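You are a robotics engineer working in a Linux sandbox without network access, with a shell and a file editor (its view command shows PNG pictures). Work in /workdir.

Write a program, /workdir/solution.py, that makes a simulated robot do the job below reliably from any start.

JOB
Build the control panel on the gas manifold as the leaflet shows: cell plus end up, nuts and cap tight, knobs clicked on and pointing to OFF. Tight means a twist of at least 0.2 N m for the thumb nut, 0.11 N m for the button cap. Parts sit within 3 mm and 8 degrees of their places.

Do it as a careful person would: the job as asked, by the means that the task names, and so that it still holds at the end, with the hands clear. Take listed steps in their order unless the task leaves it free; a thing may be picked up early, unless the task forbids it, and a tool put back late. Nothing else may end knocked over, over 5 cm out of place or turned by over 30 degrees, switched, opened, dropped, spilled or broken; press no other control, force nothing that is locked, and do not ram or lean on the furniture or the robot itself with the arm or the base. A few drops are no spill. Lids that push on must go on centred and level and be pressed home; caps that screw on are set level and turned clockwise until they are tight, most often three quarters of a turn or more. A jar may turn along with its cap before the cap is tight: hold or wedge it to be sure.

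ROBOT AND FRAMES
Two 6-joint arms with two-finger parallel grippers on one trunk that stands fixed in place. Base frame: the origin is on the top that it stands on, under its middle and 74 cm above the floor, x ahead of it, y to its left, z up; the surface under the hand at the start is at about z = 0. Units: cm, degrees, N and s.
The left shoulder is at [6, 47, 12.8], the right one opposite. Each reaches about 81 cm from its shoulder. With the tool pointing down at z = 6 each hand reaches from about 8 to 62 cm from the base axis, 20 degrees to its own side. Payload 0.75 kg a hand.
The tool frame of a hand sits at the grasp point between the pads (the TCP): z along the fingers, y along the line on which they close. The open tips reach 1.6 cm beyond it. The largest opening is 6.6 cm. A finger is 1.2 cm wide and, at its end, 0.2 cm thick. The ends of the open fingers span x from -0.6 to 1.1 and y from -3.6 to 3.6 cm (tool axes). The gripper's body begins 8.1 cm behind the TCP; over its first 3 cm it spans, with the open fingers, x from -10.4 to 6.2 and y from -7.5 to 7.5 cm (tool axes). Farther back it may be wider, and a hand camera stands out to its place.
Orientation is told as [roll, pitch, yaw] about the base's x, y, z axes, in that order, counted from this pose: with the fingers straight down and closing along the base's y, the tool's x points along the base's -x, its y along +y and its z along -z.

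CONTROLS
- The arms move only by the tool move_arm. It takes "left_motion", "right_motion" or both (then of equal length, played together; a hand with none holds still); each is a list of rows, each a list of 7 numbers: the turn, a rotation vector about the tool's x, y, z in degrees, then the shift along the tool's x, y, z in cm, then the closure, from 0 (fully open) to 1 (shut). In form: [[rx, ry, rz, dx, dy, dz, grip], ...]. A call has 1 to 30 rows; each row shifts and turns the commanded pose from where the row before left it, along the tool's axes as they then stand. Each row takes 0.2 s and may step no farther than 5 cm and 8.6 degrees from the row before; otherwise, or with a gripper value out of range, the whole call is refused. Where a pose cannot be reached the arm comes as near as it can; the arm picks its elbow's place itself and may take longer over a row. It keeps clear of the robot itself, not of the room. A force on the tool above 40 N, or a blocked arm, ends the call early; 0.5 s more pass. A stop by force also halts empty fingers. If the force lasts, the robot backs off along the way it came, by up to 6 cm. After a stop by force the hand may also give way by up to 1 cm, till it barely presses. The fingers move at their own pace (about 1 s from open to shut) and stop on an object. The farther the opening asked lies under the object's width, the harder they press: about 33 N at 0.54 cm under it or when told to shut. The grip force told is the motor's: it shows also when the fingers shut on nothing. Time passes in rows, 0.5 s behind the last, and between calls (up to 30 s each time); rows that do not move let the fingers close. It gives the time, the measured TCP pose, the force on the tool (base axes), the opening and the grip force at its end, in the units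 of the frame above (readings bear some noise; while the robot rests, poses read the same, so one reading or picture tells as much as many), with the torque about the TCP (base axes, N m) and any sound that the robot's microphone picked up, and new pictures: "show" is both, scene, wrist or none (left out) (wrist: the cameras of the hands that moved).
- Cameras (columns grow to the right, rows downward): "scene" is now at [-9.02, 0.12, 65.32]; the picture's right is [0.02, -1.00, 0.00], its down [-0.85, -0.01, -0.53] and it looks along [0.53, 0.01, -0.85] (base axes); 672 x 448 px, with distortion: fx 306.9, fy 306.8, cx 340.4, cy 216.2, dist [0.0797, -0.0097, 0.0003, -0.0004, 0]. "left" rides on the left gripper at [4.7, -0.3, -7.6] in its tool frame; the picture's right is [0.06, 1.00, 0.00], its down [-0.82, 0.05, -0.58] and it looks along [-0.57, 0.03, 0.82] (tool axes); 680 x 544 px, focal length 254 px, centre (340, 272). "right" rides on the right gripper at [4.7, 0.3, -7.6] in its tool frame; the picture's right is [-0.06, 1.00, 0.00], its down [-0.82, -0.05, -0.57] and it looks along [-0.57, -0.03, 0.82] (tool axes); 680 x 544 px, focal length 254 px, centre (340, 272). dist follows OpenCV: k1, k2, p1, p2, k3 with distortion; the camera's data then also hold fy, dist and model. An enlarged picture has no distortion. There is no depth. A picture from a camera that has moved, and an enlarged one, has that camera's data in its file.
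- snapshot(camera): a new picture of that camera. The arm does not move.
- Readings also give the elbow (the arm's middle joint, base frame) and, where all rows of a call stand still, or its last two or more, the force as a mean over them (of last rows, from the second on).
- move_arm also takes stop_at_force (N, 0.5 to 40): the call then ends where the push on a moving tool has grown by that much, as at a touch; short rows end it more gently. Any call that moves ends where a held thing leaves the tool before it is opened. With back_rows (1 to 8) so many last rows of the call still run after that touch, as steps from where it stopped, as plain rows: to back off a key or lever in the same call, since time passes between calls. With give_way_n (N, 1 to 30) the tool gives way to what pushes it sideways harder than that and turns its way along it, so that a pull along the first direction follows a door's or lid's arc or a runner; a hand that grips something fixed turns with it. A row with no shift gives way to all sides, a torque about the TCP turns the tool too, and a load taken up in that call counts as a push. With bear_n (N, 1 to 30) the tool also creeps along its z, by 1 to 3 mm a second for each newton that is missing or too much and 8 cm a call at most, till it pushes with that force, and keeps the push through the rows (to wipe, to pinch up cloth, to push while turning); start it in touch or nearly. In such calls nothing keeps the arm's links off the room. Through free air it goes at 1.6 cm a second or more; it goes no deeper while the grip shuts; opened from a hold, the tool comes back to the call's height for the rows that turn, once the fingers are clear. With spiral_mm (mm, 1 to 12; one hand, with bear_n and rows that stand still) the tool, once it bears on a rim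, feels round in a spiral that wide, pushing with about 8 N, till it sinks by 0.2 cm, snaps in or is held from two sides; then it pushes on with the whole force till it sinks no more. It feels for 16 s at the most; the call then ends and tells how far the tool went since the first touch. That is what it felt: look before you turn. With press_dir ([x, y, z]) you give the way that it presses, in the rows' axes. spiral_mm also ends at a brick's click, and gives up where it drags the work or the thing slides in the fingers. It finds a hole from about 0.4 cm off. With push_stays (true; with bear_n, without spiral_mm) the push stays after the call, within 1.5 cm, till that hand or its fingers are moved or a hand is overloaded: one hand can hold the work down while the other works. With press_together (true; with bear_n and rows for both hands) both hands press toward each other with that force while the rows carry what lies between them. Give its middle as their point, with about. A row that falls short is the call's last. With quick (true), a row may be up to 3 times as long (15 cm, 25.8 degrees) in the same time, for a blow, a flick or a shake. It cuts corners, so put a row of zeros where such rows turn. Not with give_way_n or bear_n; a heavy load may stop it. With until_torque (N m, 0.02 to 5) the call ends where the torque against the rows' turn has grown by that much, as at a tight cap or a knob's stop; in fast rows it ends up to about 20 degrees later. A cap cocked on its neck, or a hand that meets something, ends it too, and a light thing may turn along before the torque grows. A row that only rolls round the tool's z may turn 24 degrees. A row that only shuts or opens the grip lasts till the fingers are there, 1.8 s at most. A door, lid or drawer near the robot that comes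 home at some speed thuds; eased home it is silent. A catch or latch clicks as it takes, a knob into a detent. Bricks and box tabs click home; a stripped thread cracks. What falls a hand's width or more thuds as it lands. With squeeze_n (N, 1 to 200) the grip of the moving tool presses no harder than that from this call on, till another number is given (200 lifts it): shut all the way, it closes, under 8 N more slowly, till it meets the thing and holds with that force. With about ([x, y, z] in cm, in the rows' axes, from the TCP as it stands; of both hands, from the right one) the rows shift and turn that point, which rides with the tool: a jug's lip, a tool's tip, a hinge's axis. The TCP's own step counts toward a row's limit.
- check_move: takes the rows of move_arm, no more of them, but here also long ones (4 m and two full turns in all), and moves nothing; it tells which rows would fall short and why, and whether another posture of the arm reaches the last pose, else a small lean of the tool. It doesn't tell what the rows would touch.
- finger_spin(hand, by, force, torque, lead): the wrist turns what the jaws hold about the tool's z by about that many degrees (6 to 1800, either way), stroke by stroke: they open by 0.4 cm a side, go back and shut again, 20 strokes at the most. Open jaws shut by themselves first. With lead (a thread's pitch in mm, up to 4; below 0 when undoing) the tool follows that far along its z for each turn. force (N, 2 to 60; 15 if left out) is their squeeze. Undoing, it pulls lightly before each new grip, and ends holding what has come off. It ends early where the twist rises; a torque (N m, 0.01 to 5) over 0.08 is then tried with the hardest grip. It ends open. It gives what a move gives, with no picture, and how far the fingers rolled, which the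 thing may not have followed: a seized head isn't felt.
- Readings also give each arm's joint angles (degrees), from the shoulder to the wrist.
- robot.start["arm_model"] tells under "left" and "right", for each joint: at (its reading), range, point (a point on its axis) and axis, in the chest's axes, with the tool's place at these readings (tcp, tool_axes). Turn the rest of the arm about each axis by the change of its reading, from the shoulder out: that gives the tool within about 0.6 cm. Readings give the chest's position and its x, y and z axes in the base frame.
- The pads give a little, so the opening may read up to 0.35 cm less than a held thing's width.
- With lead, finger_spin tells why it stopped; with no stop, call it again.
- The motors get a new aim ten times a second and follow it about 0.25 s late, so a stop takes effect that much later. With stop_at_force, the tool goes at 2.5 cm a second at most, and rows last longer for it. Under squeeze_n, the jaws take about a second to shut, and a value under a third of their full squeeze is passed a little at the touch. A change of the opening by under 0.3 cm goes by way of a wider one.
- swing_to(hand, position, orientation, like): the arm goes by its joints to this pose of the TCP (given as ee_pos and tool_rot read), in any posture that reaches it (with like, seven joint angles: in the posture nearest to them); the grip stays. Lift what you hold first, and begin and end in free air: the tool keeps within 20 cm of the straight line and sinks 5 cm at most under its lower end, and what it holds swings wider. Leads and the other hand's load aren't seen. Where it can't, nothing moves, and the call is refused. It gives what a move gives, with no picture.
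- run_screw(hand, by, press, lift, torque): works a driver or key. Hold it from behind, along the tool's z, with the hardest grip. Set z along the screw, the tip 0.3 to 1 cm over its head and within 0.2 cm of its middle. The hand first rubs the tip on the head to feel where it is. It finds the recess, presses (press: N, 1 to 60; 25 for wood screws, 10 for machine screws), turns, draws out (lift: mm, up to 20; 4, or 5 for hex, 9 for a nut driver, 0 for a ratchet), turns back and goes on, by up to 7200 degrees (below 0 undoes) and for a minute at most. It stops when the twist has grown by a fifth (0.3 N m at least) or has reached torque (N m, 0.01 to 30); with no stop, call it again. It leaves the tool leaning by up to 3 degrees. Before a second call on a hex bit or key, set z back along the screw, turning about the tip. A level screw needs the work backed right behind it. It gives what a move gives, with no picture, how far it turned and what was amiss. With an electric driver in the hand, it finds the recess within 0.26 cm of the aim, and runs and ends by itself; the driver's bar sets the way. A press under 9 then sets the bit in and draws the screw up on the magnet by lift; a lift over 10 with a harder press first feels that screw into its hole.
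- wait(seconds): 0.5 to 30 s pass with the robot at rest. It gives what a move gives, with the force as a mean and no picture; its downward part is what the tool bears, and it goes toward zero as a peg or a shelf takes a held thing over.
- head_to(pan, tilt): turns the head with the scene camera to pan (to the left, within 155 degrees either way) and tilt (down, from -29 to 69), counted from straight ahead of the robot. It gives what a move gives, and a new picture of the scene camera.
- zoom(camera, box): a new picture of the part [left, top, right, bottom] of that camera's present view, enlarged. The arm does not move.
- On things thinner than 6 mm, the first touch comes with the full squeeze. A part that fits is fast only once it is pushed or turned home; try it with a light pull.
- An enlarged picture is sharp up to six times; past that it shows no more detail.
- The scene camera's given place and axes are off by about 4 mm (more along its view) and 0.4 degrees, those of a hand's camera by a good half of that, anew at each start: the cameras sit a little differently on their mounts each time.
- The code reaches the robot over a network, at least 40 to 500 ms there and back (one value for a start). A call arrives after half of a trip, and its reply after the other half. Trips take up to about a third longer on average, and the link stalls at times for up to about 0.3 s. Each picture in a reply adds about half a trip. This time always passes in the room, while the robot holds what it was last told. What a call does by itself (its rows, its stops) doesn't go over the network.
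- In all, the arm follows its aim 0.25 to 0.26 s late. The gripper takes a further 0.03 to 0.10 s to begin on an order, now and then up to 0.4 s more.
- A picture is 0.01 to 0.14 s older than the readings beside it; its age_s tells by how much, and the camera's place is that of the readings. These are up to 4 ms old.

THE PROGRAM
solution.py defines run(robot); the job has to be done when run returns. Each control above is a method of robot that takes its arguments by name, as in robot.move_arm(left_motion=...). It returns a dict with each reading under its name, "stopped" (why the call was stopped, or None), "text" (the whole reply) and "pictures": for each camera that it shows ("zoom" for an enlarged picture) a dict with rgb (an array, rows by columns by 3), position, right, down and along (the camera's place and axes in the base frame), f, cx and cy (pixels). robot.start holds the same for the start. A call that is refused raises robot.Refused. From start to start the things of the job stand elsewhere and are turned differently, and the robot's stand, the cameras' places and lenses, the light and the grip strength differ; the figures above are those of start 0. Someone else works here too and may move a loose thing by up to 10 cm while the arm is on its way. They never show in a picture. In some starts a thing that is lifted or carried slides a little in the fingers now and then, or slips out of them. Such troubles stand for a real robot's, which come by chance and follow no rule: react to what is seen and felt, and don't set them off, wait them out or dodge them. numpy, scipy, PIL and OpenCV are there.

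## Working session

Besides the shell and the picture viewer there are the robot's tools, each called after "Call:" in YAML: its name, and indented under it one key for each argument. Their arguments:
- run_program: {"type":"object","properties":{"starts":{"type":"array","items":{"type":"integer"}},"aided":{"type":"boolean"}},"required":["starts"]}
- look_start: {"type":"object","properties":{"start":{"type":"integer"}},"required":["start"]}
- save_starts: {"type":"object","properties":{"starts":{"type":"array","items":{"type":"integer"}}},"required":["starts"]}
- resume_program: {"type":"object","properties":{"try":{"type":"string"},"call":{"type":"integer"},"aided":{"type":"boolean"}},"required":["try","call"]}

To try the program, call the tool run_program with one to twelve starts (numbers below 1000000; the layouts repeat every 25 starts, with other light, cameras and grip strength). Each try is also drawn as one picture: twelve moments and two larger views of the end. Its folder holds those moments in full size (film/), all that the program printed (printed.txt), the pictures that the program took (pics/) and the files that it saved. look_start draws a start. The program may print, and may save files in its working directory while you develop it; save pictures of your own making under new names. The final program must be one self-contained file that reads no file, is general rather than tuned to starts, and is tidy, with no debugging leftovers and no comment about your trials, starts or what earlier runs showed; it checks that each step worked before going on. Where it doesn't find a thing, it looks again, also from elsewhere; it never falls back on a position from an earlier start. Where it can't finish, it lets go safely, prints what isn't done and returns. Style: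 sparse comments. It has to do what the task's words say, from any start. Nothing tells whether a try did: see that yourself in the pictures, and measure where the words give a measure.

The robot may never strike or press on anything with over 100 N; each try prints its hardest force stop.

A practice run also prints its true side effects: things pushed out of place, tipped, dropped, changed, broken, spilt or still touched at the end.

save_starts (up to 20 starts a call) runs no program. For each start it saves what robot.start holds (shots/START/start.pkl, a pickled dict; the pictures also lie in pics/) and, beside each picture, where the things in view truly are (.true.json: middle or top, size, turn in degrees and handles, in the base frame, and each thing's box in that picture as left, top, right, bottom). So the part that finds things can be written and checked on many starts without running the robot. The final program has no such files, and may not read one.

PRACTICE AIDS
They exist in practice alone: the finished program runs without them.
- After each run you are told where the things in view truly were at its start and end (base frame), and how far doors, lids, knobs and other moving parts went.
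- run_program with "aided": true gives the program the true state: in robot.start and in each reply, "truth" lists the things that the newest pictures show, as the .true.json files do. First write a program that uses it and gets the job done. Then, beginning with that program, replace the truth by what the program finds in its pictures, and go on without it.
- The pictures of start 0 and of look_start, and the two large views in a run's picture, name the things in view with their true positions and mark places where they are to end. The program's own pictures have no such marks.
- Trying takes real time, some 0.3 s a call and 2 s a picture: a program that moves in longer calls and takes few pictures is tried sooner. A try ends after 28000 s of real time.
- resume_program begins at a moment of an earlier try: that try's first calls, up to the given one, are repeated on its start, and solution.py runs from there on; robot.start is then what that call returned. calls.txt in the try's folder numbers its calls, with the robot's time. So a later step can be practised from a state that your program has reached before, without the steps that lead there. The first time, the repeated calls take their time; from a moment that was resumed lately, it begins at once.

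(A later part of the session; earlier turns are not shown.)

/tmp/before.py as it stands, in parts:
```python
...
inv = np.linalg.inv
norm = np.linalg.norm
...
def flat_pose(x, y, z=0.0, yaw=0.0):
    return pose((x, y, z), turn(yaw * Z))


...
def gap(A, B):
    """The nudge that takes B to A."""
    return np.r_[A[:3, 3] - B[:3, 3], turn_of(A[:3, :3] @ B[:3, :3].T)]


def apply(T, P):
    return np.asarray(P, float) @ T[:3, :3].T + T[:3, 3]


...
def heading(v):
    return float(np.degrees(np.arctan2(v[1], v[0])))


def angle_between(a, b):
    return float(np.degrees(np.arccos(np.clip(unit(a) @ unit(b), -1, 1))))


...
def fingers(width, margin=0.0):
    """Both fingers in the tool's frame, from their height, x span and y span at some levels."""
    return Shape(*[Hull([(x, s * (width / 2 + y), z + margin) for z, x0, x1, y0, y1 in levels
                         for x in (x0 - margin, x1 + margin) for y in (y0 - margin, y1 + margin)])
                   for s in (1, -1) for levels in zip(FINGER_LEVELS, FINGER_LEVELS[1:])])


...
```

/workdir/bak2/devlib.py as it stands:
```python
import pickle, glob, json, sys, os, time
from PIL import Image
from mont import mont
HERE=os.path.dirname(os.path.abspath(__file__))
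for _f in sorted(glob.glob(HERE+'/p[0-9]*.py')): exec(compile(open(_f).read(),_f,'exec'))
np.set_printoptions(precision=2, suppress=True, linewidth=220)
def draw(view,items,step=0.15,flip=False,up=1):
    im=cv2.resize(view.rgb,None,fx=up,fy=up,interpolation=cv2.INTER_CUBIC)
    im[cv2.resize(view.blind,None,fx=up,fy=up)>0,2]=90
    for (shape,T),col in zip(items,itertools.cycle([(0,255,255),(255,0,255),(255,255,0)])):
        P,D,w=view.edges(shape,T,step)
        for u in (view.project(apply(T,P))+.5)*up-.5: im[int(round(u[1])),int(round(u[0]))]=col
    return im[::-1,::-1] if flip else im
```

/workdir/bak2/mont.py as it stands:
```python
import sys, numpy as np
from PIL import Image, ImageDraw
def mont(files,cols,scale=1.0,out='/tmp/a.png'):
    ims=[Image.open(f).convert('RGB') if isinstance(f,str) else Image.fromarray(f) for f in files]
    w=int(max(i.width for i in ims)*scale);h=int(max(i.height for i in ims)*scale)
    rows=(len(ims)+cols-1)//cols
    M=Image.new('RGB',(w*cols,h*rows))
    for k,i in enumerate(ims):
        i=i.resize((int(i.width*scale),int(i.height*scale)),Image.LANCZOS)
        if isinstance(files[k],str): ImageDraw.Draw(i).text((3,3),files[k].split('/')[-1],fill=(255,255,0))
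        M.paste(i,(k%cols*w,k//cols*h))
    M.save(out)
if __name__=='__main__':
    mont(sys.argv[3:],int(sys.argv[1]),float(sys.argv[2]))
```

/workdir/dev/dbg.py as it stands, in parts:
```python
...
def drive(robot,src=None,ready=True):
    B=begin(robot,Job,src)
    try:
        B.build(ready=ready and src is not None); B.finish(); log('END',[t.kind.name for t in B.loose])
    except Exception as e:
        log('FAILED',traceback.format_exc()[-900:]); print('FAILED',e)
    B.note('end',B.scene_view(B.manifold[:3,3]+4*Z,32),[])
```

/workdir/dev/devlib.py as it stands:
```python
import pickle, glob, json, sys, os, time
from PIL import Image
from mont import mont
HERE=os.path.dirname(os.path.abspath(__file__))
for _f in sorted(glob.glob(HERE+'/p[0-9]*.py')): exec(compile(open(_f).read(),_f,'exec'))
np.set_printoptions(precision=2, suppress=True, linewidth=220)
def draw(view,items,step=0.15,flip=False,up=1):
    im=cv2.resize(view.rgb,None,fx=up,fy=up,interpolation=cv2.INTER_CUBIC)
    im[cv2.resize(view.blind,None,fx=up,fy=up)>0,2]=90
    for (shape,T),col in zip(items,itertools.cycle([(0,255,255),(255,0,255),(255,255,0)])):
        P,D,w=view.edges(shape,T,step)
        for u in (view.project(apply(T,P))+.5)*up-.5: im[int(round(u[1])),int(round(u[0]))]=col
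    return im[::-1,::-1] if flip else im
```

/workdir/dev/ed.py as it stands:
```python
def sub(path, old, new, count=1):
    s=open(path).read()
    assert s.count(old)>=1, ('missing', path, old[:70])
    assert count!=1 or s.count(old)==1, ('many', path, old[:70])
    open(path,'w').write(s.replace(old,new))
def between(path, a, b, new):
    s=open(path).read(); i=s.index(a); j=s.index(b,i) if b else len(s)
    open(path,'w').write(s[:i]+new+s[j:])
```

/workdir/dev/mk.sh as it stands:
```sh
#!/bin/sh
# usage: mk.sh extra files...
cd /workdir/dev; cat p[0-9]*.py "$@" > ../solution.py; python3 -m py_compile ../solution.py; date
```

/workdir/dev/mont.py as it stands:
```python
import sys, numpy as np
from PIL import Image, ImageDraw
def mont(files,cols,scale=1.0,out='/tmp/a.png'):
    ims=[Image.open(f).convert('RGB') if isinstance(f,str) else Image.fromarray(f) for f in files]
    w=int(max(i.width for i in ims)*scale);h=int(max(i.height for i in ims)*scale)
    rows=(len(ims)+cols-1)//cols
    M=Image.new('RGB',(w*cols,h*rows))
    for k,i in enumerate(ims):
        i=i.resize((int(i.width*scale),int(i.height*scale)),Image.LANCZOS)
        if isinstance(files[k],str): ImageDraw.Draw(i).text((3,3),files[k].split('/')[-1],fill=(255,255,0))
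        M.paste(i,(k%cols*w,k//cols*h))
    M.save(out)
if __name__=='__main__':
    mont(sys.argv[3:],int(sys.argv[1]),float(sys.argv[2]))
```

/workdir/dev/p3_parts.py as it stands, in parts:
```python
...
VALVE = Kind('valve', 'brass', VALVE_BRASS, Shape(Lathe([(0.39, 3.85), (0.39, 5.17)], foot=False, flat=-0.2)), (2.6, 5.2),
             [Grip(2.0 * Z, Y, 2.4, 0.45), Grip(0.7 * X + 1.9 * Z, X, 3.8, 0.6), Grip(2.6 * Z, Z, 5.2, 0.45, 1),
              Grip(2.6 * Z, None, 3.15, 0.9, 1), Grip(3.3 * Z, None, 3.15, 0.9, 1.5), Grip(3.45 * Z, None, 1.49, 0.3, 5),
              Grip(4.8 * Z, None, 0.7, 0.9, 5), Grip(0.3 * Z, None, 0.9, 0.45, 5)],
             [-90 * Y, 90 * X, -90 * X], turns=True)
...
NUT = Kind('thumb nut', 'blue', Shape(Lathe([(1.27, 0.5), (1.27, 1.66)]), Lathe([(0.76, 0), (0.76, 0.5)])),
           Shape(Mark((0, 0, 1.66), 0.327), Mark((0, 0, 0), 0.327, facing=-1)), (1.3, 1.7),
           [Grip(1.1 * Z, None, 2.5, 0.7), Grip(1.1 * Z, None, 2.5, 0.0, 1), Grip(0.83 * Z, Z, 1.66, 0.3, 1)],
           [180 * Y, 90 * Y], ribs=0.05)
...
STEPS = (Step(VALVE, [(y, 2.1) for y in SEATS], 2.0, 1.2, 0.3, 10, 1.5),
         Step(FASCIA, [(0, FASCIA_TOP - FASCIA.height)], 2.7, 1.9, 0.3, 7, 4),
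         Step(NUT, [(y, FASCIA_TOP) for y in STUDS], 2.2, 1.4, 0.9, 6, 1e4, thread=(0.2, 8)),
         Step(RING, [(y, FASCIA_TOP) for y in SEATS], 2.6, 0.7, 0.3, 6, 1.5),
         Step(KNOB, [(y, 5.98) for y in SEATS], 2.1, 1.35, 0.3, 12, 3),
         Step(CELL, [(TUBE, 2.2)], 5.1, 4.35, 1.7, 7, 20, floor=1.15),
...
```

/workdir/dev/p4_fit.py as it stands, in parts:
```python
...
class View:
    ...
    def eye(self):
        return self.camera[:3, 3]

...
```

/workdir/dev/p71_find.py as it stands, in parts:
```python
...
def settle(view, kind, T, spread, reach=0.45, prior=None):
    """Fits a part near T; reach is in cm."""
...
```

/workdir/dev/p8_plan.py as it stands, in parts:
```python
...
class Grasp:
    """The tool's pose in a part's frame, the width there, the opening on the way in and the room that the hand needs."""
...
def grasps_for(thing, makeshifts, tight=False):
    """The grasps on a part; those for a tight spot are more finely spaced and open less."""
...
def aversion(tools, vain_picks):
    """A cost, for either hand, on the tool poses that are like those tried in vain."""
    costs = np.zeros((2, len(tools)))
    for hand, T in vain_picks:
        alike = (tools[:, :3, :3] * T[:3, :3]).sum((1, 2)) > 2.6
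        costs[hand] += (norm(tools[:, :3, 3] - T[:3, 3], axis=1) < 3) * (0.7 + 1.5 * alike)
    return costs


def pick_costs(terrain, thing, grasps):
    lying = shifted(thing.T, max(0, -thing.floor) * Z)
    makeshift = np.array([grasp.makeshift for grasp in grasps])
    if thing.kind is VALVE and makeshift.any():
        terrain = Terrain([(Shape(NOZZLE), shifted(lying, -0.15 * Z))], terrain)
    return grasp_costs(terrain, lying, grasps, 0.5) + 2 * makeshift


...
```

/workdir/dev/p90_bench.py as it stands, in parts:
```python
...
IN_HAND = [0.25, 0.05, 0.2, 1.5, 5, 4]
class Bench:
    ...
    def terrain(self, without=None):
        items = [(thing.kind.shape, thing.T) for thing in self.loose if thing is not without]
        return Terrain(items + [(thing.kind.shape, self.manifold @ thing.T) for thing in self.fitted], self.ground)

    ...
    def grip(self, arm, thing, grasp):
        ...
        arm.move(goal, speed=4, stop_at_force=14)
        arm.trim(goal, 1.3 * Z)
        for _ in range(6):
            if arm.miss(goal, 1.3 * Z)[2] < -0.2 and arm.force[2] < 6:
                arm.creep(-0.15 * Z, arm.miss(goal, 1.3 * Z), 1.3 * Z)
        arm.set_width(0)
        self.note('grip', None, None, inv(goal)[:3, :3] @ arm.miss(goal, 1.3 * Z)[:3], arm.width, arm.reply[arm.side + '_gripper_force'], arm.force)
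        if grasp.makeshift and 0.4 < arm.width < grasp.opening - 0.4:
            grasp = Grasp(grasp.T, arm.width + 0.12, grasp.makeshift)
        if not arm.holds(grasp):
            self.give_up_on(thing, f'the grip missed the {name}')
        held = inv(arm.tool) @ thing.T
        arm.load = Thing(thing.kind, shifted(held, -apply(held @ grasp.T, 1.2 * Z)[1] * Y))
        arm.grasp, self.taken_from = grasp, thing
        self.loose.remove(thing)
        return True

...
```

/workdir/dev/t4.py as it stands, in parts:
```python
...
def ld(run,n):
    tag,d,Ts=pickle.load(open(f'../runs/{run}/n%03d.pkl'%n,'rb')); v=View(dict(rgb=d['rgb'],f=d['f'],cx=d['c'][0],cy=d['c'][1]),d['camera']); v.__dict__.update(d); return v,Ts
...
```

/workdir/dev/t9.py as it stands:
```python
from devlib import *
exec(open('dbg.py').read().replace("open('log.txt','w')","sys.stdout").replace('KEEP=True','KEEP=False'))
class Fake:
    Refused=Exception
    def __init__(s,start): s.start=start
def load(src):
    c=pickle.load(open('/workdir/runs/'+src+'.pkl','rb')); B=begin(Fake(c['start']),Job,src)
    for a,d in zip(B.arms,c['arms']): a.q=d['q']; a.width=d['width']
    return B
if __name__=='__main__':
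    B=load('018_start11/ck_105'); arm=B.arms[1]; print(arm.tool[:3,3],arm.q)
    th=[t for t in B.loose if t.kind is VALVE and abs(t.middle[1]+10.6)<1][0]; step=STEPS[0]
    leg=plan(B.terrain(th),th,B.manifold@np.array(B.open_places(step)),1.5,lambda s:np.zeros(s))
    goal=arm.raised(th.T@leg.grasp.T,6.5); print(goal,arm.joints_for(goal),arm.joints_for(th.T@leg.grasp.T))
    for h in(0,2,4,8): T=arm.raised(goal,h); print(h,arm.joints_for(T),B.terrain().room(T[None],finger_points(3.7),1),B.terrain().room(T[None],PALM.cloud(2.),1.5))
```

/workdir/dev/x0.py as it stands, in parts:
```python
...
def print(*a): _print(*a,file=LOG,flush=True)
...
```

Call:
run_program:
  starts: [116,141,166,191,41,91]

```text
start 116: the program ran to its end; ended at 177 s after 84 calls; force stops 0; side effects: none; picture: runs/034_start116/film.png
truly, at the start (base frame, cm): panel fascia middle [29.4, 3.3, 0.9], turned -98.0 degrees; gas valve middle [48.3, -15.0, 2.6], turned 116.0 degrees; dial ring middle [9.0, 24.5, 0.6], turned -16.0 degrees; gas valve middle [13.5, -23.1, 2.6], turned -114.0 degrees; dial ring middle [32.7, 39.9, 0.6], turned 53.0 degrees; gas valve middle [67.7, -23.7, 2.6], turned 179.0 degrees; dial ring middle [63.1, 31.7, 0.6], turned -104.0 degrees; gas valve middle [46.5, -39.9, 2.6], turned -30.0 degrees; dial ring middle [18.0, 26.2, 0.6], turned -58.0 degrees; igniter cell middle [34.3, -40.7, 2.5], turned 70.0 degrees; valve knob middle [45.1, 37.4, 1.3], turned -100.0 degrees; valve knob middle [17.2, 16.1, 1.3], turned 46.0 degrees; valve knob middle [51.4, 26.5, 1.3], turned -137.0 degrees; valve knob middle [48.6, 3.7, 1.3], turned -23.0 degrees; thumb nut middle [20.1, -33.1, 0.9], turned 164.0 degrees; thumb nut middle [48.5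, -7.5, 0.9], turned 157.0 degrees
truly, at the end (base frame, cm): panel fascia middle [29.4, 3.3, 0.9], turned -98.0 degrees; gas valve middle [48.3, -15.0, 2.6], turned 116.0 degrees; dial ring middle [9.0, 24.5, 0.6], turned -16.0 degrees; gas valve middle [13.5, -23.1, 2.6], turned -114.0 degrees; dial ring middle [32.7, 39.9, 0.6], turned 53.0 degrees; gas valve middle [21.5, -1.5, 1.2], turned 125.0 degrees; dial ring middle [63.1, 31.7, 0.6], turned -104.0 degrees; gas valve middle [46.5, -39.9, 2.6], turned -30.0 degrees; dial ring middle [18.0, 26.2, 0.6], turned -58.0 degrees; igniter cell middle [34.3, -40.7, 2.5], turned 70.0 degrees; valve knob middle [45.1, 37.4, 1.3], turned -100.0 degrees; valve knob middle [17.2, 16.1, 1.3], turned 46.0 degrees; valve knob middle [51.4, 26.5, 1.3], turned -137.0 degrees; valve knob middle [48.6, 3.7, 1.3], turned -23.0 degrees; thumb nut middle [20.1, -33.1, 0.9], turned 164.0 degrees; thumb nut middle [48.5, -7.5, 0.9], turned 157.0 degrees
the valve did not stay where it was put

start 141: the program ran to its end; ended at 174 s after 84 calls; force stops 0; side effects: none; picture: runs/034_start141/film.png
truly, at the start (base frame, cm): panel fascia middle [29.4, 3.3, 0.9], turned -98.0 degrees; gas valve middle [48.3, -15.0, 2.6], turned 116.0 degrees; dial ring middle [9.0, 24.5, 0.6], turned -16.0 degrees; gas valve middle [13.5, -23.1, 2.6], turned -114.0 degrees; dial ring middle [32.7, 39.9, 0.6], turned 53.0 degrees; gas valve middle [67.7, -23.7, 2.6], turned 179.0 degrees; dial ring middle [63.1, 31.7, 0.6], turned -104.0 degrees; gas valve middle [46.5, -39.9, 2.6], turned -30.0 degrees; dial ring middle [18.0, 26.2, 0.6], turned -58.0 degrees; igniter cell middle [34.3, -40.7, 2.5], turned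 70.0 degrees; valve knob middle [45.1, 37.4, 1.3], turned -100.0 degrees; valve knob middle [17.2, 16.1, 1.3], turned 46.0 degrees; valve knob middle [51.4, 26.5, 1.3], turned -137.0 degrees; valve knob middle [48.6, 3.7, 1.3], turned -23.0 degrees; thumb nut middle [20.1, -33.1, 0.9], turned 164.0 degrees; thumb nut middle [48.5, -7.5, 0.9], turned 157.0 degrees
truly, at the end (base frame, cm): panel fascia middle [29.4, 3.3, 0.9], turned -98.0 degrees; gas valve middle [48.3, -15.0, 2.6], turned 116.0 degrees; dial ring middle [9.0, 24.5, 0.6], turned -16.0 degrees; gas valve middle [13.5, -23.1, 2.6], turned -114.0 degrees; dial ring middle [32.7, 39.9, 0.6], turned 53.0 degrees; gas valve middle [20.7, -2.1, 1.2], turned -170.0 degrees; dial ring middle [63.1, 31.7, 0.6], turned -104.0 degrees; gas valve middle [46.5, -39.9, 2.6], turned -30.0 degrees; dial ring middle [18.0, 26.2, 0.6], turned -58.0 degrees; igniter cell middle [34.3, -40.7, 2.5], turned 70.0 degrees; valve knob middle [45.1, 37.4, 1.3], turned -100.0 degrees; valve knob middle [17.2, 16.1, 1.3], turned 46.0 degrees; valve knob middle [51.4, 26.5, 1.3], turned -137.0 degrees; valve knob middle [48.6, 3.7, 1.3], turned -23.0 degrees; thumb nut middle [20.1, -33.1, 0.9], turned 164.0 degrees; thumb nut middle [48.5, -7.5, 0.9], turned 157.0 degrees

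start 166: the program ran to its end; ended at 162 s after 77 calls; force stops 0; side effects: none; picture: runs/034_start166/film.png
truly, at the start (base frame, cm): panel fascia middle [29.4, 3.3, 0.9], turned -98.0 degrees; gas valve middle [48.3, -15.0, 2.6], turned 116.0 degrees; dial ring middle [9.0, 24.5, 0.6], turned -16.0 degrees; gas valve middle [13.5, -23.1, 2.6], turned -114.0 degrees; dial ring middle [32.7, 39.9, 0.6], turned 53.0 degrees; gas valve middle [67.7, -23.7, 2.6], turned 179.0 degrees; dial ring middle [63.1, 31.7, 0.6], turned -104.0 degrees; gas valve middle [46.5, -39.9, 2.6], turned -30.0 degrees; dial ring middle [18.0, 26.2, 0.6], turned -58.0 degrees; igniter cell middle [34.3, -40.7, 2.5], turned 70.0 degrees; valve knob middle [45.1, 37.4, 1.3], turned -100.0 degrees; valve knob middle [17.2, 16.1, 1.3], turned 46.0 degrees; valve knob middle [51.4, 26.5, 1.3], turned -137.0 degrees; valve knob middle [48.6, 3.7, 1.3], turned -23.0 degrees; thumb nut middle [20.1, -33.1, 0.9], turned 164.0 degrees; thumb nut middle [48.5, -7.5, 0.9], turned 157.0 degrees
truly, at the end (base frame, cm): panel fascia middle [29.4, 3.3, 0.9], turned -98.0 degrees; gas valve middle [48.3, -15.0, 2.6], turned 116.0 degrees; dial ring middle [9.0, 24.5, 0.6], turned -16.0 degrees; gas valve middle [13.5, -23.1, 2.6], turned -114.0 degrees; dial ring middle [32.7, 39.9, 0.6], turned 53.0 degrees; gas valve middle [20.5, 2.7, 1.9], turned -63.0 degrees; dial ring middle [63.1, 31.7, 0.6], turned -104.0 degrees; gas valve middle [46.5, -39.9, 2.6], turned -30.0 degrees; dial ring middle [18.0, 26.2, 0.6], turned -58.0 degrees; igniter cell middle [34.3, -40.7, 2.5], turned 70.0 degrees; valve knob middle [45.1, 37.4, 1.3], turned -100.0 degrees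; valve knob middle [17.2, 16.1, 1.3], turned 46.0 degrees; valve knob middle [51.4, 26.5, 1.3], turned -137.0 degrees; valve knob middle [48.6, 3.7, 1.3], turned -23.0 degrees; thumb nut middle [20.1, -33.1, 0.9], turned 164.0 degrees; thumb nut middle [48.5, -7.5, 0.9], turned 157.0 degrees
the valve did not stay where it was put

start 191: the program ran to its end; ended at 184 s after 82 calls; force stops 0; side effects: none; picture: runs/034_start191/film.png
truly, at the start (base frame, cm): panel fascia middle [29.4, 3.3, 0.9], turned -98.0 degrees; gas valve middle [48.3, -15.0, 2.6], turned 116.0 degrees; dial ring middle [9.0, 24.5, 0.6], turned -16.0 degrees; gas valve middle [13.5, -23.1, 2.6], turned -114.0 degrees; dial ring middle [32.7, 39.9, 0.6], turned 53.0 degrees; gas valve middle [67.7, -23.7, 2.6], turned 179.0 degrees; dial ring middle [63.1, 31.7, 0.6], turned -104.0 degrees; gas valve middle [46.5, -39.9, 2.6], turned -30.0 degrees; dial ring middle [18.0, 26.2, 0.6], turned -58.0 degrees; igniter cell middle [34.3, -40.7, 2.5], turned 70.0 degrees; valve knob middle [45.1, 37.4, 1.3], turned -100.0 degrees; valve knob middle [17.2, 16.1, 1.3], turned 46.0 degrees; valve knob middle [51.4, 26.5, 1.3], turned -137.0 degrees; valve knob middle [48.6, 3.7, 1.3], turned -23.0 degrees; thumb nut middle [20.1, -33.1, 0.9], turned 164.0 degrees; thumb nut middle [48.5, -7.5, 0.9], turned 157.0 degrees
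truly, at the end (base frame, cm): panel fascia middle [29.4, 3.3, 0.9], turned -98.0 degrees; gas valve middle [48.3, -15.0, 2.6], turned 116.0 degrees; dial ring middle [9.0, 24.5, 0.6], turned -16.0 degrees; gas valve middle [13.5, -23.1, 2.6], turned -114.0 degrees; dial ring middle [32.7, 39.9, 0.6], turned 53.0 degrees; gas valve middle [20.6, -2.8, 1.2], turned 127.0 degrees; dial ring middle [63.1, 31.7, 0.6], turned -104.0 degrees; gas valve middle [46.5, -39.9, 2.6], turned -30.0 degrees; dial ring middle [18.0, 26.2, 0.6], turned -58.0 degrees; igniter cell middle [34.3, -40.7, 2.5], turned 70.0 degrees; valve knob middle [45.1, 37.4, 1.3], turned -100.0 degrees; valve knob middle [17.2, 16.1, 1.3], turned 46.0 degrees; valve knob middle [51.4, 26.5, 1.3], turned -137.0 degrees; valve knob middle [48.6, 3.7, 1.3], turned -23.0 degrees; thumb nut middle [20.1, -33.1, 0.9], turned 164.0 degrees; thumb nut middle [48.5, -7.5, 0.9], turned 157.0 degrees
the valve did not stay where it was put

start 41: the program ran to its end; ended at 183 s after 82 calls; force stops 0; side effects: none; picture: runs/034_start41/film.png
truly, at the start (base frame, cm): panel fascia middle [29.4, 3.3, 0.9], turned -98.0 degrees; gas valve middle [48.3, -15.0, 2.6], turned 116.0 degrees; dial ring middle [9.0, 24.5, 0.6], turned -16.0 degrees; gas valve middle [13.5, -23.1, 2.6], turned -114.0 degrees; dial ring middle [32.7, 39.9, 0.6], turned 53.0 degrees; gas valve middle [67.7, -23.7, 2.6], turned 179.0 degrees; dial ring middle [63.1, 31.7, 0.6], turned -104.0 degrees; gas valve middle [46.5, -39.9, 2.6], turned -30.0 degrees; dial ring middle [18.0, 26.2, 0.6], turned -58.0 degrees; igniter cell middle [34.3, -40.7, 2.5], turned 70.0 degrees; valve knob middle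 [45.1, 37.4, 1.3], turned -100.0 degrees; valve knob middle [17.2, 16.1, 1.3], turned 46.0 degrees; valve knob middle [51.4, 26.5, 1.3], turned -137.0 degrees; valve knob middle [48.6, 3.7, 1.3], turned -23.0 degrees; thumb nut middle [20.1, -33.1, 0.9], turned 164.0 degrees; thumb nut middle [48.5, -7.5, 0.9], turned 157.0 degrees
truly, at the end (base frame, cm): panel fascia middle [29.4, 3.3, 0.9], turned -98.0 degrees; gas valve middle [48.3, -15.0, 2.6], turned 116.0 degrees; dial ring middle [9.0, 24.5, 0.6], turned -16.0 degrees; gas valve middle [13.5, -23.1, 2.6], turned -114.0 degrees; dial ring middle [32.7, 39.9, 0.6], turned 53.0 degrees; gas valve middle [20.0, 2.2, 1.9], turned -67.0 degrees; dial ring middle [63.1, 31.7, 0.6], turned -104.0 degrees; gas valve middle [46.5, -39.9, 2.6], turned -30.0 degrees; dial ring middle [18.0, 26.2, 0.6], turned -58.0 degrees; igniter cell middle [34.3, -40.7, 2.5], turned 70.0 degrees; valve knob middle [45.1, 37.4, 1.3], turned -100.0 degrees; valve knob middle [17.2, 16.1, 1.3], turned 46.0 degrees; valve knob middle [51.4, 26.5, 1.3], turned -137.0 degrees; valve knob middle [48.6, 3.7, 1.3], turned -23.0 degrees; thumb nut middle [20.1, -33.1, 0.9], turned 164.0 degrees; thumb nut middle [48.5, -7.5, 0.9], turned 157.0 degrees
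the valve did not stay where it was put

start 91: the program ran to its end; ended at 180 s after 87 calls; force stops 0; side effects: none; picture: runs/034_start91/film.png
truly, at the start (base frame, cm): panel fascia middle [29.4, 3.3, 0.9], turned -98.0 degrees; gas valve middle [48.3, -15.0, 2.6], turned 116.0 degrees; dial ring middle [9.0, 24.5, 0.6], turned -16.0 degrees; gas valve middle [13.5, -23.1, 2.6], turned -114.0 degrees; dial ring middle [32.7, 39.9, 0.6], turned 53.0 degrees; gas valve middle [67.7, -23.7, 2.6], turned 179.0 degrees; dial ring middle [63.1, 31.7, 0.6], turned -104.0 degrees; gas valve middle [46.5, -39.9, 2.6], turned -30.0 degrees; dial ring middle [18.0, 26.2, 0.6], turned -58.0 degrees; igniter cell middle [34.3, -40.7, 2.5], turned 70.0 degrees; valve knob middle [45.1, 37.4, 1.3], turned -100.0 degrees; valve knob middle [17.2, 16.1, 1.3], turned 46.0 degrees; valve knob middle [51.4, 26.5, 1.3], turned -137.0 degrees; valve knob middle [48.6, 3.7, 1.3], turned -23.0 degrees; thumb nut middle [20.1, -33.1, 0.9], turned 164.0 degrees; thumb nut middle [48.5, -7.5, 0.9], turned 157.0 degrees
truly, at the end (base frame, cm): panel fascia middle [29.4, 3.3, 0.9], turned -98.0 degrees; gas valve middle [48.3, -15.0, 2.6], turned 116.0 degrees; dial ring middle [9.0, 24.5, 0.6], turned -16.0 degrees; gas valve middle [13.5, -23.1, 2.6], turned -114.0 degrees; dial ring middle [32.7, 39.9, 0.6], turned 53.0 degrees; gas valve middle [20.7, -1.8, 1.2], turned 121.0 degrees; dial ring middle [63.1, 31.7, 0.6], turned -104.0 degrees; gas valve middle [46.5, -39.9, 2.6], turned -30.0 degrees; dial ring middle [18.0, 26.2, 0.6], turned -58.0 degrees; igniter cell middle [34.3, -40.7, 2.5], turned 70.0 degrees; valve knob middle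 [45.1, 37.4, 1.3], turned -100.0 degrees; valve knob middle [17.2, 16.1, 1.3], turned 46.0 degrees; valve knob middle [51.4, 26.5, 1.3], turned -137.0 degrees; valve knob middle [48.6, 3.7, 1.3], turned -23.0 degrees; thumb nut middle [20.1, -33.1, 0.9], turned 164.0 degrees; thumb nut middle [48.5, -7.5, 0.9], turned 157.0 degrees
```

```bash
cd /workdir/runs; for s in 116 141 166 91; do echo == $s; grep -v "  step \|calibrated\|LOOSE" 034_start$s/log.txt | cut -c1-220; done; cd ../dev; python3 mont.py 5 0.55 $(for s in 116 141 166 91; do grep " before\| after\| hand\| look" ../runs/034_start$s/log.txt | sed -n 3,7p | sed "s/.*#\([0-9]*\).*/..\/runs\/034_start$s\/n\1.jpg/"; done)
```

```text
== 116
ck 46
 112.4     PLAN valve right [ 67.91 -23.52   2.6 ] 1.0 -> (array([17.7,  0.5,  0. ]), np.float64(1.0)) width 3.15 lean 45
 123.9 #001 look valve 1.75 [-0.53  0.35 -0.14 -0.    0.   -0.26]
 128.6 #002 look valve 1.72 [-0.04 -0.02 -0.04 -0.   -0.   -0.74]
 133.9 #003 before [ 1.3 -0.4 -0.5]
 135.6 #004 after 2.33
 135.6     grip [-0.15 -0.04 -0.05] 2.33 32.7 [ 1.3 -0.3 -0.6]
 137.3 #005 hand 0.51 [ 0.13  0.02 -0.1  -0.79 -3.04  0.64] 2.33
 147.2 #006 hand 0.49 [ 0.06  0.02 -0.06 -1.29  0.17 -1.18] 2.33
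 155.0     lowered [-0.03  0.11 -0.21  0.4   0.06  0.1 ] [-0.1 -1.9  5.5] 5 0
 164.7 #007 look valve -0.01 [  3.09  -2.63   1.32 -14.46 -94.72 -59.88]
TROUBLE the valve did not stay where it was put
== 141
ck 46
 110.5     PLAN valve right [ 67.7  -23.44   2.6 ] 1.0 -> (array([17.5,  0.1,  0. ]), np.float64(1.0)) width 3.15 lean 38
 122.2 #001 look valve 1.73 [-0.4   0.38 -0.19 -0.   -0.    0.37]
 126.9 #002 look valve 1.73 [-0.06 -0.03  0.   -0.    0.   -0.38]
 131.2 #003 before [-0.4 -1.1  1.4]
 132.5 #004 after 2.34
 132.5     grip [-0.09 -0.02 -0.17] 2.34 33.1 [ 1.3 -0.3  4. ]
 134.2 #005 hand 0.48 [ -0.13   0.04   0.07  -1.5  -12.68  -1.12] 2.34
 144.3 #006 hand 0.48 [ -0.09   0.02   0.04  -1.35 -12.48  -1.59] 2.34
 151.1     lowered [-0.05  0.06 -0.12  0.4  -0.11 -0.08] [ 0.8 -1.4  5.9] 4 0
 162.6 #007 look valve 1.21 [  3.21  -3.66   0.96 -84.84 -35.44  35.44]
== 166
ck 46
 106.6     PLAN valve right [ 67.37 -23.27   2.6 ] 1.0 -> (array([17.9,  1.1,  0. ]), np.float64(1.0)) width 3.15 lean 41
 118.1 #001 look valve 1.78 [-0.04 -0.02 -0.16 -0.   -0.   -0.33]
 122.8 #002 look valve 1.72 [-0.06 -0.01  0.01  0.    0.   -0.53]
 127.9 #003 before [-1.9 -1.9  1.3]
 129.2 #004 after 2.34
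 129.2     grip [-0.03  0.02 -0.1 ] 2.34 33.0 [-4.  -1.9  3.2]
 130.7 #005 hand 0.42 [ 0.16  0.03 -0.07 -0.49 -3.91  1.04] 2.34
 140.2 #006 hand 0.49 [ 0.22  0.05  0.03 -0.62 -5.17  0.33] 2.31
 145.8     lowered [-0.12  0.04  0.   -0.    0.06  0.23] [-0.9 -2.7  4.7] 3 0
 150.9 #007 look valve 0.83 [  3.56   0.59   1.2  -77.42 -54.71  54.71]
TROUBLE the valve did not stay where it was put
== 91
ck 46
 112.8     PLAN valve right [ 67.67 -23.6    2.6 ] 1.0 -> (array([17.7,  0.7,  0. ]), np.float64(1.0)) width 3.15 lean 41
 124.4 #001 look valve 1.73 [-0.3   0.43 -0.15 -0.   -0.   -0.23]
 129.5 #002 look valve 1.7 [-0.11 -0.07  0.   -0.    0.   -0.46]
 135.0 #003 before [ 2.   0.5 -1.8]
 136.4 #004 after 2.32
 136.4     grip [-0.12 -0.11 -0.17] 2.32 32.4 [ 3.3  2.4 -0.3]
 138.1 #005 hand 0.47 [ 0.24  0.04 -0.21 -0.7  -3.06 -0.24] 2.32
 147.7 #006 hand 0.48 [ 0.27  0.04 -0.16 -0.8  -2.28  0.02] 2.32
 156.9     lowered [ 0.27  0.47 -0.13  1.32 -0.25 -0.4 ] [ 0.1 -0.7  5.2] 5 0
 168.6 #007 look valve 1.09 [  2.35  -4.5    1.08 -87.65 -24.02  24.02]
```

View /tmp/a.png

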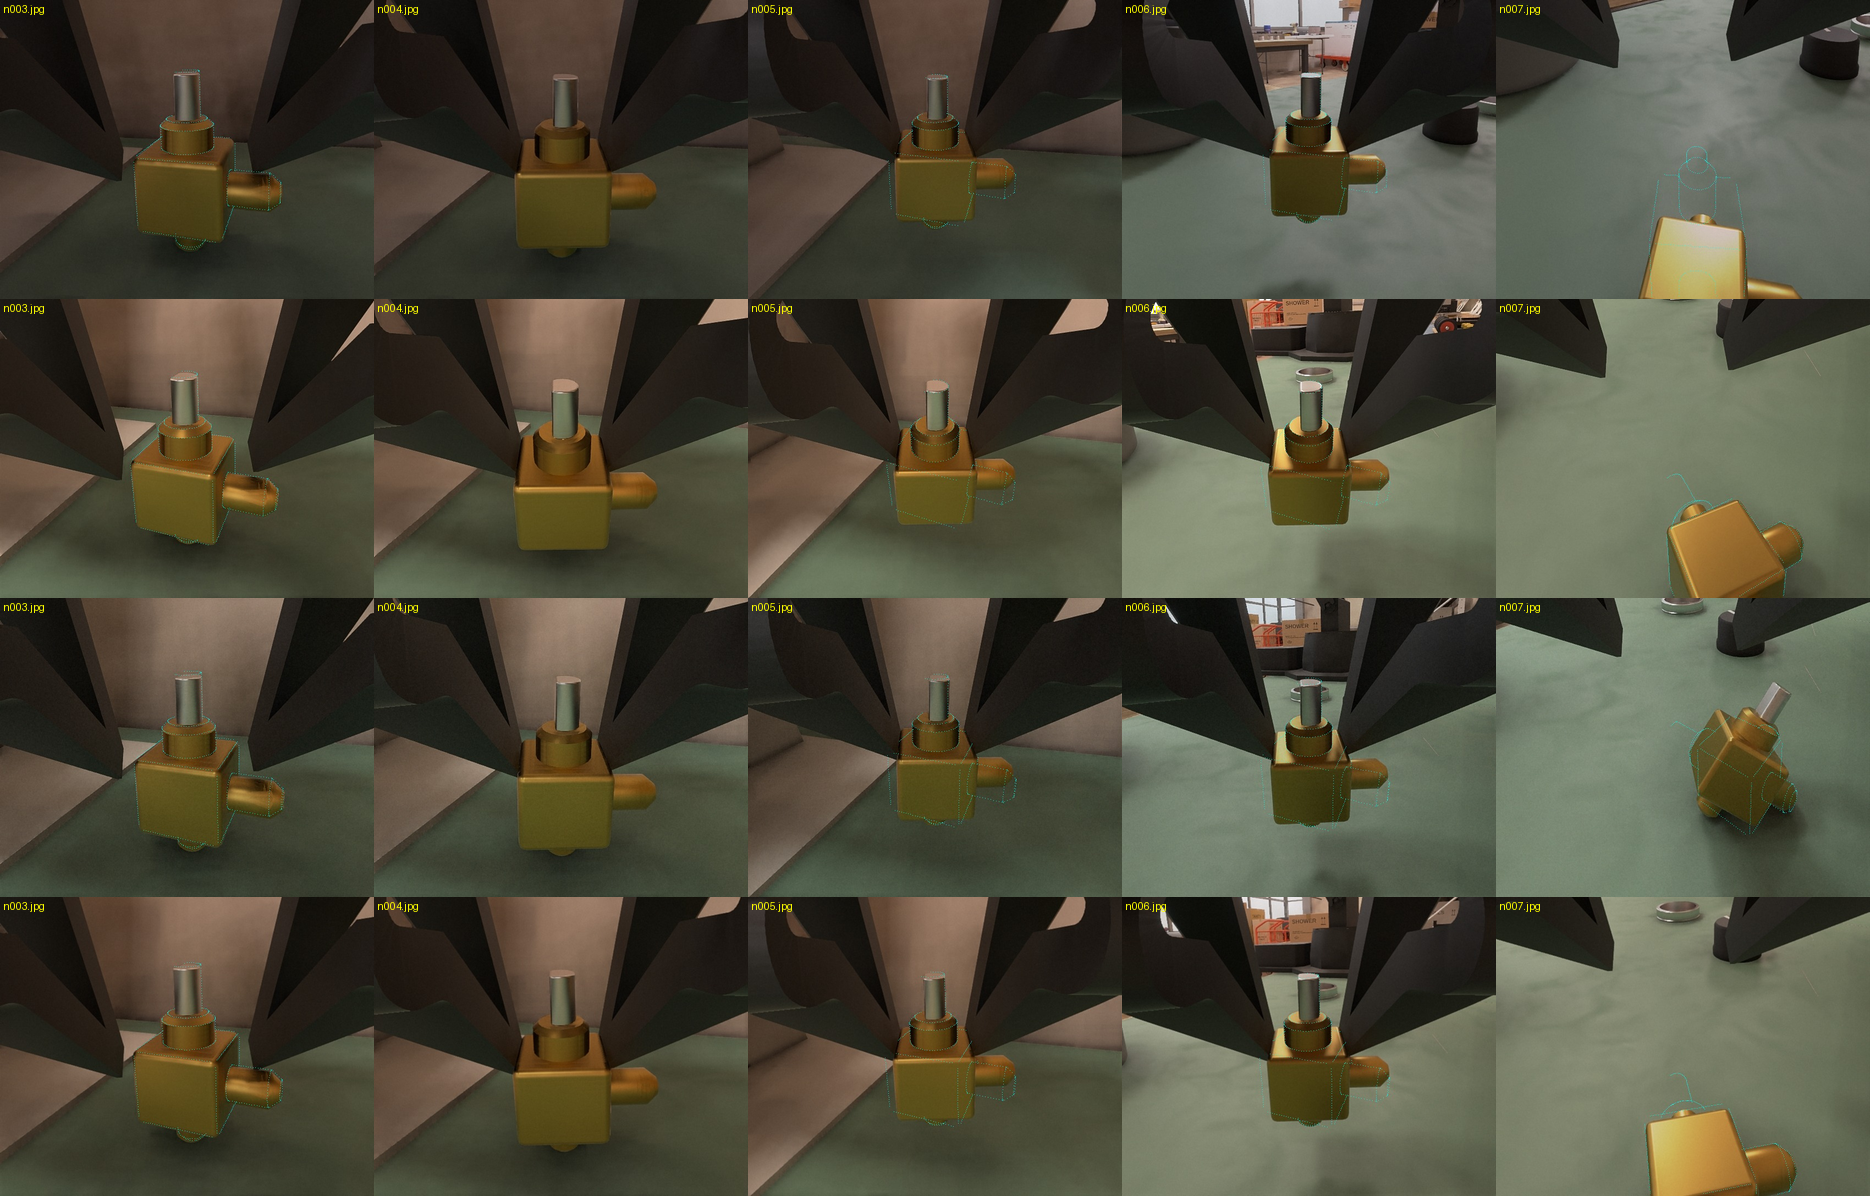

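```bash
cd /workdir/dev; cat t4.py | head -30; cat > t46.py <<'E'
from t4 import *
for s in (116,141,166,191,41,91):
  for n in (5,6):
    tag,view,Ts=ld(f'../runs/034_start{s}/n00{n}.pkl') if 0 else pickle.load(open(f'../runs/034_start{s}/n00{n}.pkl','rb'))
    print(tag,type(view),Ts[0].round(2)); break
  break
E
python3 t46.py; grep -n "def settle" -A14 p71_find.py p4_fit.py
```

```text
from devlib import *
def ld(run,n):
    tag,d,Ts=pickle.load(open(f'../runs/{run}/n%03d.pkl'%n,'rb')); v=View(dict(rgb=d['rgb'],f=d['f'],cx=d['c'][0],cy=d['c'][1]),d['camera']); v.__dict__.update(d); return v,Ts
if __name__=='__main__':
  ims=[]
  for n in(5,12,19,28,22,23):
    v,Ts=ld('012_start2',n); g=(255*(v.rgb/255.)**.6).astype(np.uint8)[::-1,::-1]; ims.append(g[60:500,120:560])
  mont(ims,3,1)
hand <class 'dict'> [[ 0.27 -0.7  -0.67  2.46]
 [-0.94 -0.34 -0.03  0.05]
 [-0.21  0.63 -0.75  2.89]
 [ 0.    0.    0.    1.  ]]
p71_find.py:30:def settle(view, kind, T, spread, reach=0.45, prior=None):
p71_find.py-31-    """Fits a part near T; reach is in cm."""
p71_find.py-32-    scale = view.scale_at(T[:3, 3])
p71_find.py-33-    if kind is KNOB:
p71_find.py-34-        T = read_pointer(view, refine([view], KNOB.body, T, spread, max(3, reach * scale), 5 / scale, prior).T)
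p71_find.py-35-        reach, prior = reach / 2, None if prior is None else pose(prior[:3, 3], swing(T[:3, 2], prior[:3, 2]) @ T[:3, :3])
p71_find.py-36-    return refine([view], kind.shape, T, spread, max(3, reach * scale), np.clip(5 / scale, 0.08, 0.25),
p71_find.py-37-                  prior, max(1.5, kind.ribs * scale))
p71_find.py-38-
p71_find.py-39-
p71_find.py-40-def identify(view, kind, guesses, span, spread=ON_TABLE):
p71_find.py-41-    """The best fit of a part among guesses of its pose, each of which may be `span` off."""
p71_find.py-42-    scale = view.scale_at(guesses[0][:3, 3])
p71_find.py-43-    blur = float(np.clip(round(0.3 * scale), 3, 12))
p71_find.py-44-    step = 0.6 * blur / scale
```

```bash
cd /workdir/dev; cat > t46.py <<'E'
from t4 import *
ims=[]
for s in (116,141,166,191,41,91):
  for n in (5,6):
    v,Ts=ld(f'034_start{s}',n); T=Ts[0]; v.cover=[(fingers(2.3,0.07),np.eye(4))]
    yaw=heading(inv(T)[:3,1]); T2=T@flat_pose(0,0,0,(yaw+45)%90-45)
    fit=settle(v,VALVE,T2,IN_HAND,0.35)
    c=apply(inv(fit.T),[(0.75,1.17,1.6),(0.75,-1.17,1.6)])
    print(s,n,round(yaw),round(fit.share,2),gap(fit.T,T2).round(2),c.round(2).tolist())
E
python3 t46.py
```

```text
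116 5 -160 0.93 [ 0.06  0.05 -0.08  1.11  0.7   2.32] [[-1.17, 0.44, 2.05], [1.16, 0.54, 2.14]]
116 6 -162 0.87 [ 0.05  0.04 -0.04  0.62  0.79  1.78] [[-1.17, 0.49, 2.06], [1.17, 0.56, 2.16]]
141 5 -157 0.92 [ 0.23  0.05 -0.16  0.83  3.54  3.08] [[-1.17, 0.5, 1.93], [1.17, 0.63, 1.98]]
141 6 -158 0.91 [ 0.23  0.04 -0.12  0.85  3.97  3.44] [[-1.18, 0.5, 1.97], [1.15, 0.65, 2.01]]
166 5 -155 0.9 [ 0.04  0.09 -0.04 -0.31  0.6   1.94] [[-1.16, 0.51, 2.11], [1.18, 0.56, 2.21]]
166 6 -155 0.91 [ 0.01 -0.01  0.01  0.88  0.31  1.19] [[-1.17, 0.5, 2.26], [1.17, 0.56, 2.29]]
191 5 -155 0.86 [ 0.1   0.11 -0.07  0.86  1.96  3.63] [[-1.16, 0.2, 2.2], [1.17, 0.34, 2.31]]
191 6 -156 0.91 [ 0.02  0.01 -0.06  0.67 -0.03  1.14] [[-1.17, 0.25, 2.39], [1.17, 0.31, 2.44]]
41 5 -155 0.84 [ 0.02 -0.01 -0.05  0.24 -0.15  0.18] [[-1.18, 0.03, 2.43], [1.16, 0.04, 2.43]]
41 6 -155 0.89 [ 0.02 -0.01 -0.01  0.22  0.37  0.08] [[-1.19, 0.05, 2.44], [1.15, 0.05, 2.45]]
91 5 -156 0.87 [ 0.03  0.02 -0.02  1.57  0.44  2.62] [[-1.17, 0.55, 1.98], [1.17, 0.67, 2.01]]
91 6 -155 0.84 [ 0.03  0.01 -0.04  1.75  0.07  2.48] [[-1.18, 0.54, 2.02], [1.16, 0.66, 2.05]]
```

```bash
cd /workdir/dev; python3 - <<'E'
from ed import *
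sub('p90_bench.py','''            grasp = Grasp(grasp.T, arm.width + 0.12, grasp.makeshift)
''','''            squared = thing.kind is VALVE and abs(arm.width - 2.33) < 0.15  # its body has spun flat against the pads
            spin = flat_pose(0, 0, 0, squared * ((heading(grasp.T[:3, 1]) + 45) % 90 - 45))
            thing.T, grasp = thing.T @ spin, Grasp(inv(spin) @ grasp.T, arm.width + 0.12, grasp.makeshift)
''')
E
cat > t43.py <<'E'
from t9 import *
B=load('031_start114/ck_393'); nut=[t for t in B.loose if t.kind is NUT][0]; step=STEPS[2]; picks=[]
gs=grasps_for(nut,True)+grasps_for(nut,True,True); c=pick_costs(B.terrain(nut),nut,gs)[1]
print(B.arms[1].offsets)
for i in np.argsort(c)[:30]:
    T=nut.T@gs[i].T
    if np.isfinite(c[i]): print(round(c[i],1),T[:3,3],'yaw %.0f'%heading(-T[:3,0]),'lean %.0f'%angle_between(T[:3,2],-Z),gs[i].makeshift,gs[i].opening)
E
python3 t43.py
```

```text
[ 0.51  0.21  0.13 -0.37 -2.22  1.24]
11.4 [ 18.85 -42.18   2.18] yaw 21 lean 48 2 3.3
11.6 [ 18.78 -42.2    2.26] yaw 21 lean 44 2 3.3
11.9 [ 18.7  -42.23   2.33] yaw 21 lean 40 2 3.3
12.1 [ 18.63 -42.26   2.39] yaw 21 lean 36 2 3.3
12.4 [ 18.55 -42.29   2.45] yaw 21 lean 33 2 3.3
12.7 [ 18.59 -42.18   2.39] yaw 26 lean 36 1 3.8
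12.7 [ 18.88 -42.28   2.18] yaw 16 lean 48 2 3.3
13.0 [ 18.81 -42.3    2.26] yaw 16 lean 44 2 3.3
13.0 [ 18.74 -42.11   2.26] yaw 26 lean 44 1 3.8
13.1 [ 18.46 -42.32   2.5 ] yaw 21 lean 29 2 3.3
13.2 [ 18.73 -42.32   2.33] yaw 16 lean 40 2 3.3
13.9 [ 18.38 -42.36   2.55] yaw 21 lean 25 2 3.3
14.5 [ 18.67 -42.15   2.33] yaw 26 lean 40 2 3.3
15.0 [ 18.74 -42.11   2.26] yaw 26 lean 44 2 3.3
15.4 [ 18.66 -42.34   2.39] yaw 16 lean 36 2 3.3
15.5 [ 18.83 -42.39   2.26] yaw 11 lean 44 1 3.8
15.8 [ 18.43 -42.26   2.5 ] yaw 26 lean 29 1 3.8
15.8 [ 18.57 -42.36   2.45] yaw 16 lean 33 2 3.3
16.5 [ 18.49 -42.39   2.51] yaw 16 lean 29 2 3.3
16.6 [ 18.8  -42.08   2.18] yaw 26 lean 48 2 3.3
16.7 [ 18.59 -42.18   2.39] yaw 26 lean 36 2 3.3
17.1 [ 18.52 -42.22   2.45] yaw 26 lean 33 2 3.3
17.3 [ 18.91 -42.38   2.19] yaw 11 lean 47 2 3.3
17.5 [ 18.83 -42.39   2.26] yaw 11 lean 44 2 3.3
17.8 [ 18.76 -42.41   2.33] yaw 11 lean 40 2 3.3
17.8 [ 18.43 -42.26   2.5 ] yaw 26 lean 29 2 3.3
18.0 [ 18.68 -42.42   2.39] yaw 11 lean 36 2 3.3
18.3 [ 18.4  -42.42   2.55] yaw 16 lean 25 2 3.3
18.5 [ 18.59 -42.44   2.45] yaw 11 lean 32 2 3.3
19.0 [ 18.62 -42.07   2.32] yaw 31 lean 40 2 3.3
```

```bash
cd /workdir/dev; python3 - <<'E'
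from ed import *
sub('p8_plan.py','''        alike = (tools[:, :3, :3] * T[:3, :3]).sum((1, 2)) > 2.6
        costs[hand] += (norm(tools[:, :3, 3] - T[:3, 3], axis=1) < 3) * (0.7 + 1.5 * alike)
''','''        angles = np.degrees(Rotation.from_matrix(tools[:, :3, :3] @ T[:3, :3].T).magnitude())
        costs[hand] += (norm(tools[:, :3, 3] - T[:3, 3], axis=1) < 3) * np.interp(angles, (0, 10, 35, 40), (3.5, 2.2, 2.2, 0.7))
''')
E
python3 t43.py | head -3; cat > e8.py <<'E'
def run(robot):
    global STEPS
    STEPS=STEPS[:3]
    drive(robot,'031_start114/ck_393')
E
./mk.sh dbg.py e8.py
```

```text
[ 0.51  0.21  0.13 -0.37 -2.22  1.24]
11.4 [ 18.85 -42.18   2.18] yaw 21 lean 48 2 3.3
11.6 [ 18.78 -42.2    2.26] yaw 21 lean 44 2 3.3
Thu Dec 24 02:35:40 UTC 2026
```

Call:
resume_program:
  try: "031_start114"
  call: 393

```text
start 114: the program ran to its end; ended at 1073 s after 113 calls; force stops 0; side effects: none; picture: runs/035_start114/film.png
truly, at the start (base frame, cm): panel fascia middle [22.1, 4.7, 0.9], turned -90.0 degrees; gas valve middle [16.0, -31.8, 2.6], turned -135.0 degrees; dial ring middle [11.6, 20.2, 0.6], turned 95.0 degrees; gas valve middle [42.6, -16.6, 2.6], turned 10.0 degrees; dial ring middle [49.6, 31.4, 0.6], turned -9.0 degrees; gas valve middle [8.8, -10.5, 2.6], turned -93.0 degrees; dial ring middle [17.7, 32.9, 0.6], turned -145.0 degrees; gas valve middle [39.4, -28.9, 2.6], turned 45.0 degrees; dial ring middle [41.3, 53.0, 0.6], turned 149.0 degrees; igniter cell middle [47.1, -0.6, 2.5], turned -164.0 degrees; valve knob middle [26.5, 45.7, 1.3], turned -173.0 degrees; valve knob middle [42.7, 21.9, 1.3], turned -18.0 degrees; valve knob middle [42.2, 10.4, 1.3], turned 76.0 degrees; valve knob middle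 [40.2, 37.8, 1.3], turned 116.0 degrees; thumb nut middle [45.1, -5.7, 0.9], turned 99.0 degrees; thumb nut middle [27.1, -42.5, 0.9], turned -140.0 degrees
truly, at the end (base frame, cm): panel fascia middle [35.2, 4.9, 4.5], turned -90.0 degrees; gas valve middle [35.9, -1.9, 4.7], turned -90.0 degrees; dial ring middle [11.6, 20.2, 0.6], turned 95.0 degrees; gas valve middle [36.0, 5.0, 4.7], turned -90.0 degrees; dial ring middle [49.6, 31.4, 0.6], turned -9.0 degrees; gas valve middle [35.9, 11.7, 4.7], turned -90.0 degrees; dial ring middle [17.7, 32.9, 0.6], turned -145.0 degrees; gas valve middle [36.0, 18.5, 4.7], turned -90.0 degrees; dial ring middle [41.3, 53.0, 0.6], turned 149.0 degrees; igniter cell middle [47.1, -0.6, 2.5], turned -164.0 degrees; valve knob middle [26.5, 45.7, 1.3], turned -173.0 degrees; valve knob middle [42.7, 21.9, 1.3], turned -18.0 degrees; valve knob middle [42.2, 10.4, 1.3], turned 76.0 degrees; valve knob middle [40.2, 37.8, 1.3], turned 116.0 degrees; thumb nut middle [35.2, -13.9, 6.3], turned -172.0 degrees; thumb nut middle [17.1, -42.7, 0.9], turned -132.0 degrees
Setback: right hand out of reach, approached as far as the arm can.
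Setback: right hand out of reach, approached as far as the arm can.
Setback: right hand out of reach, approached as far as the arm can.
Setback: right hand out of reach, approached as far as the arm can.
Setback: right hand out of reach, approached as far as the arm can.
Setback: right hand out of reach, approached as far as the arm can.
Setback: right hand out of reach, approached as far as the arm can.
Setback: right hand out of reach, approached as far as the arm can.
Setback: right hand out of reach, approached as far as the arm can.
Not fitted: 1 x thumb nut.
```

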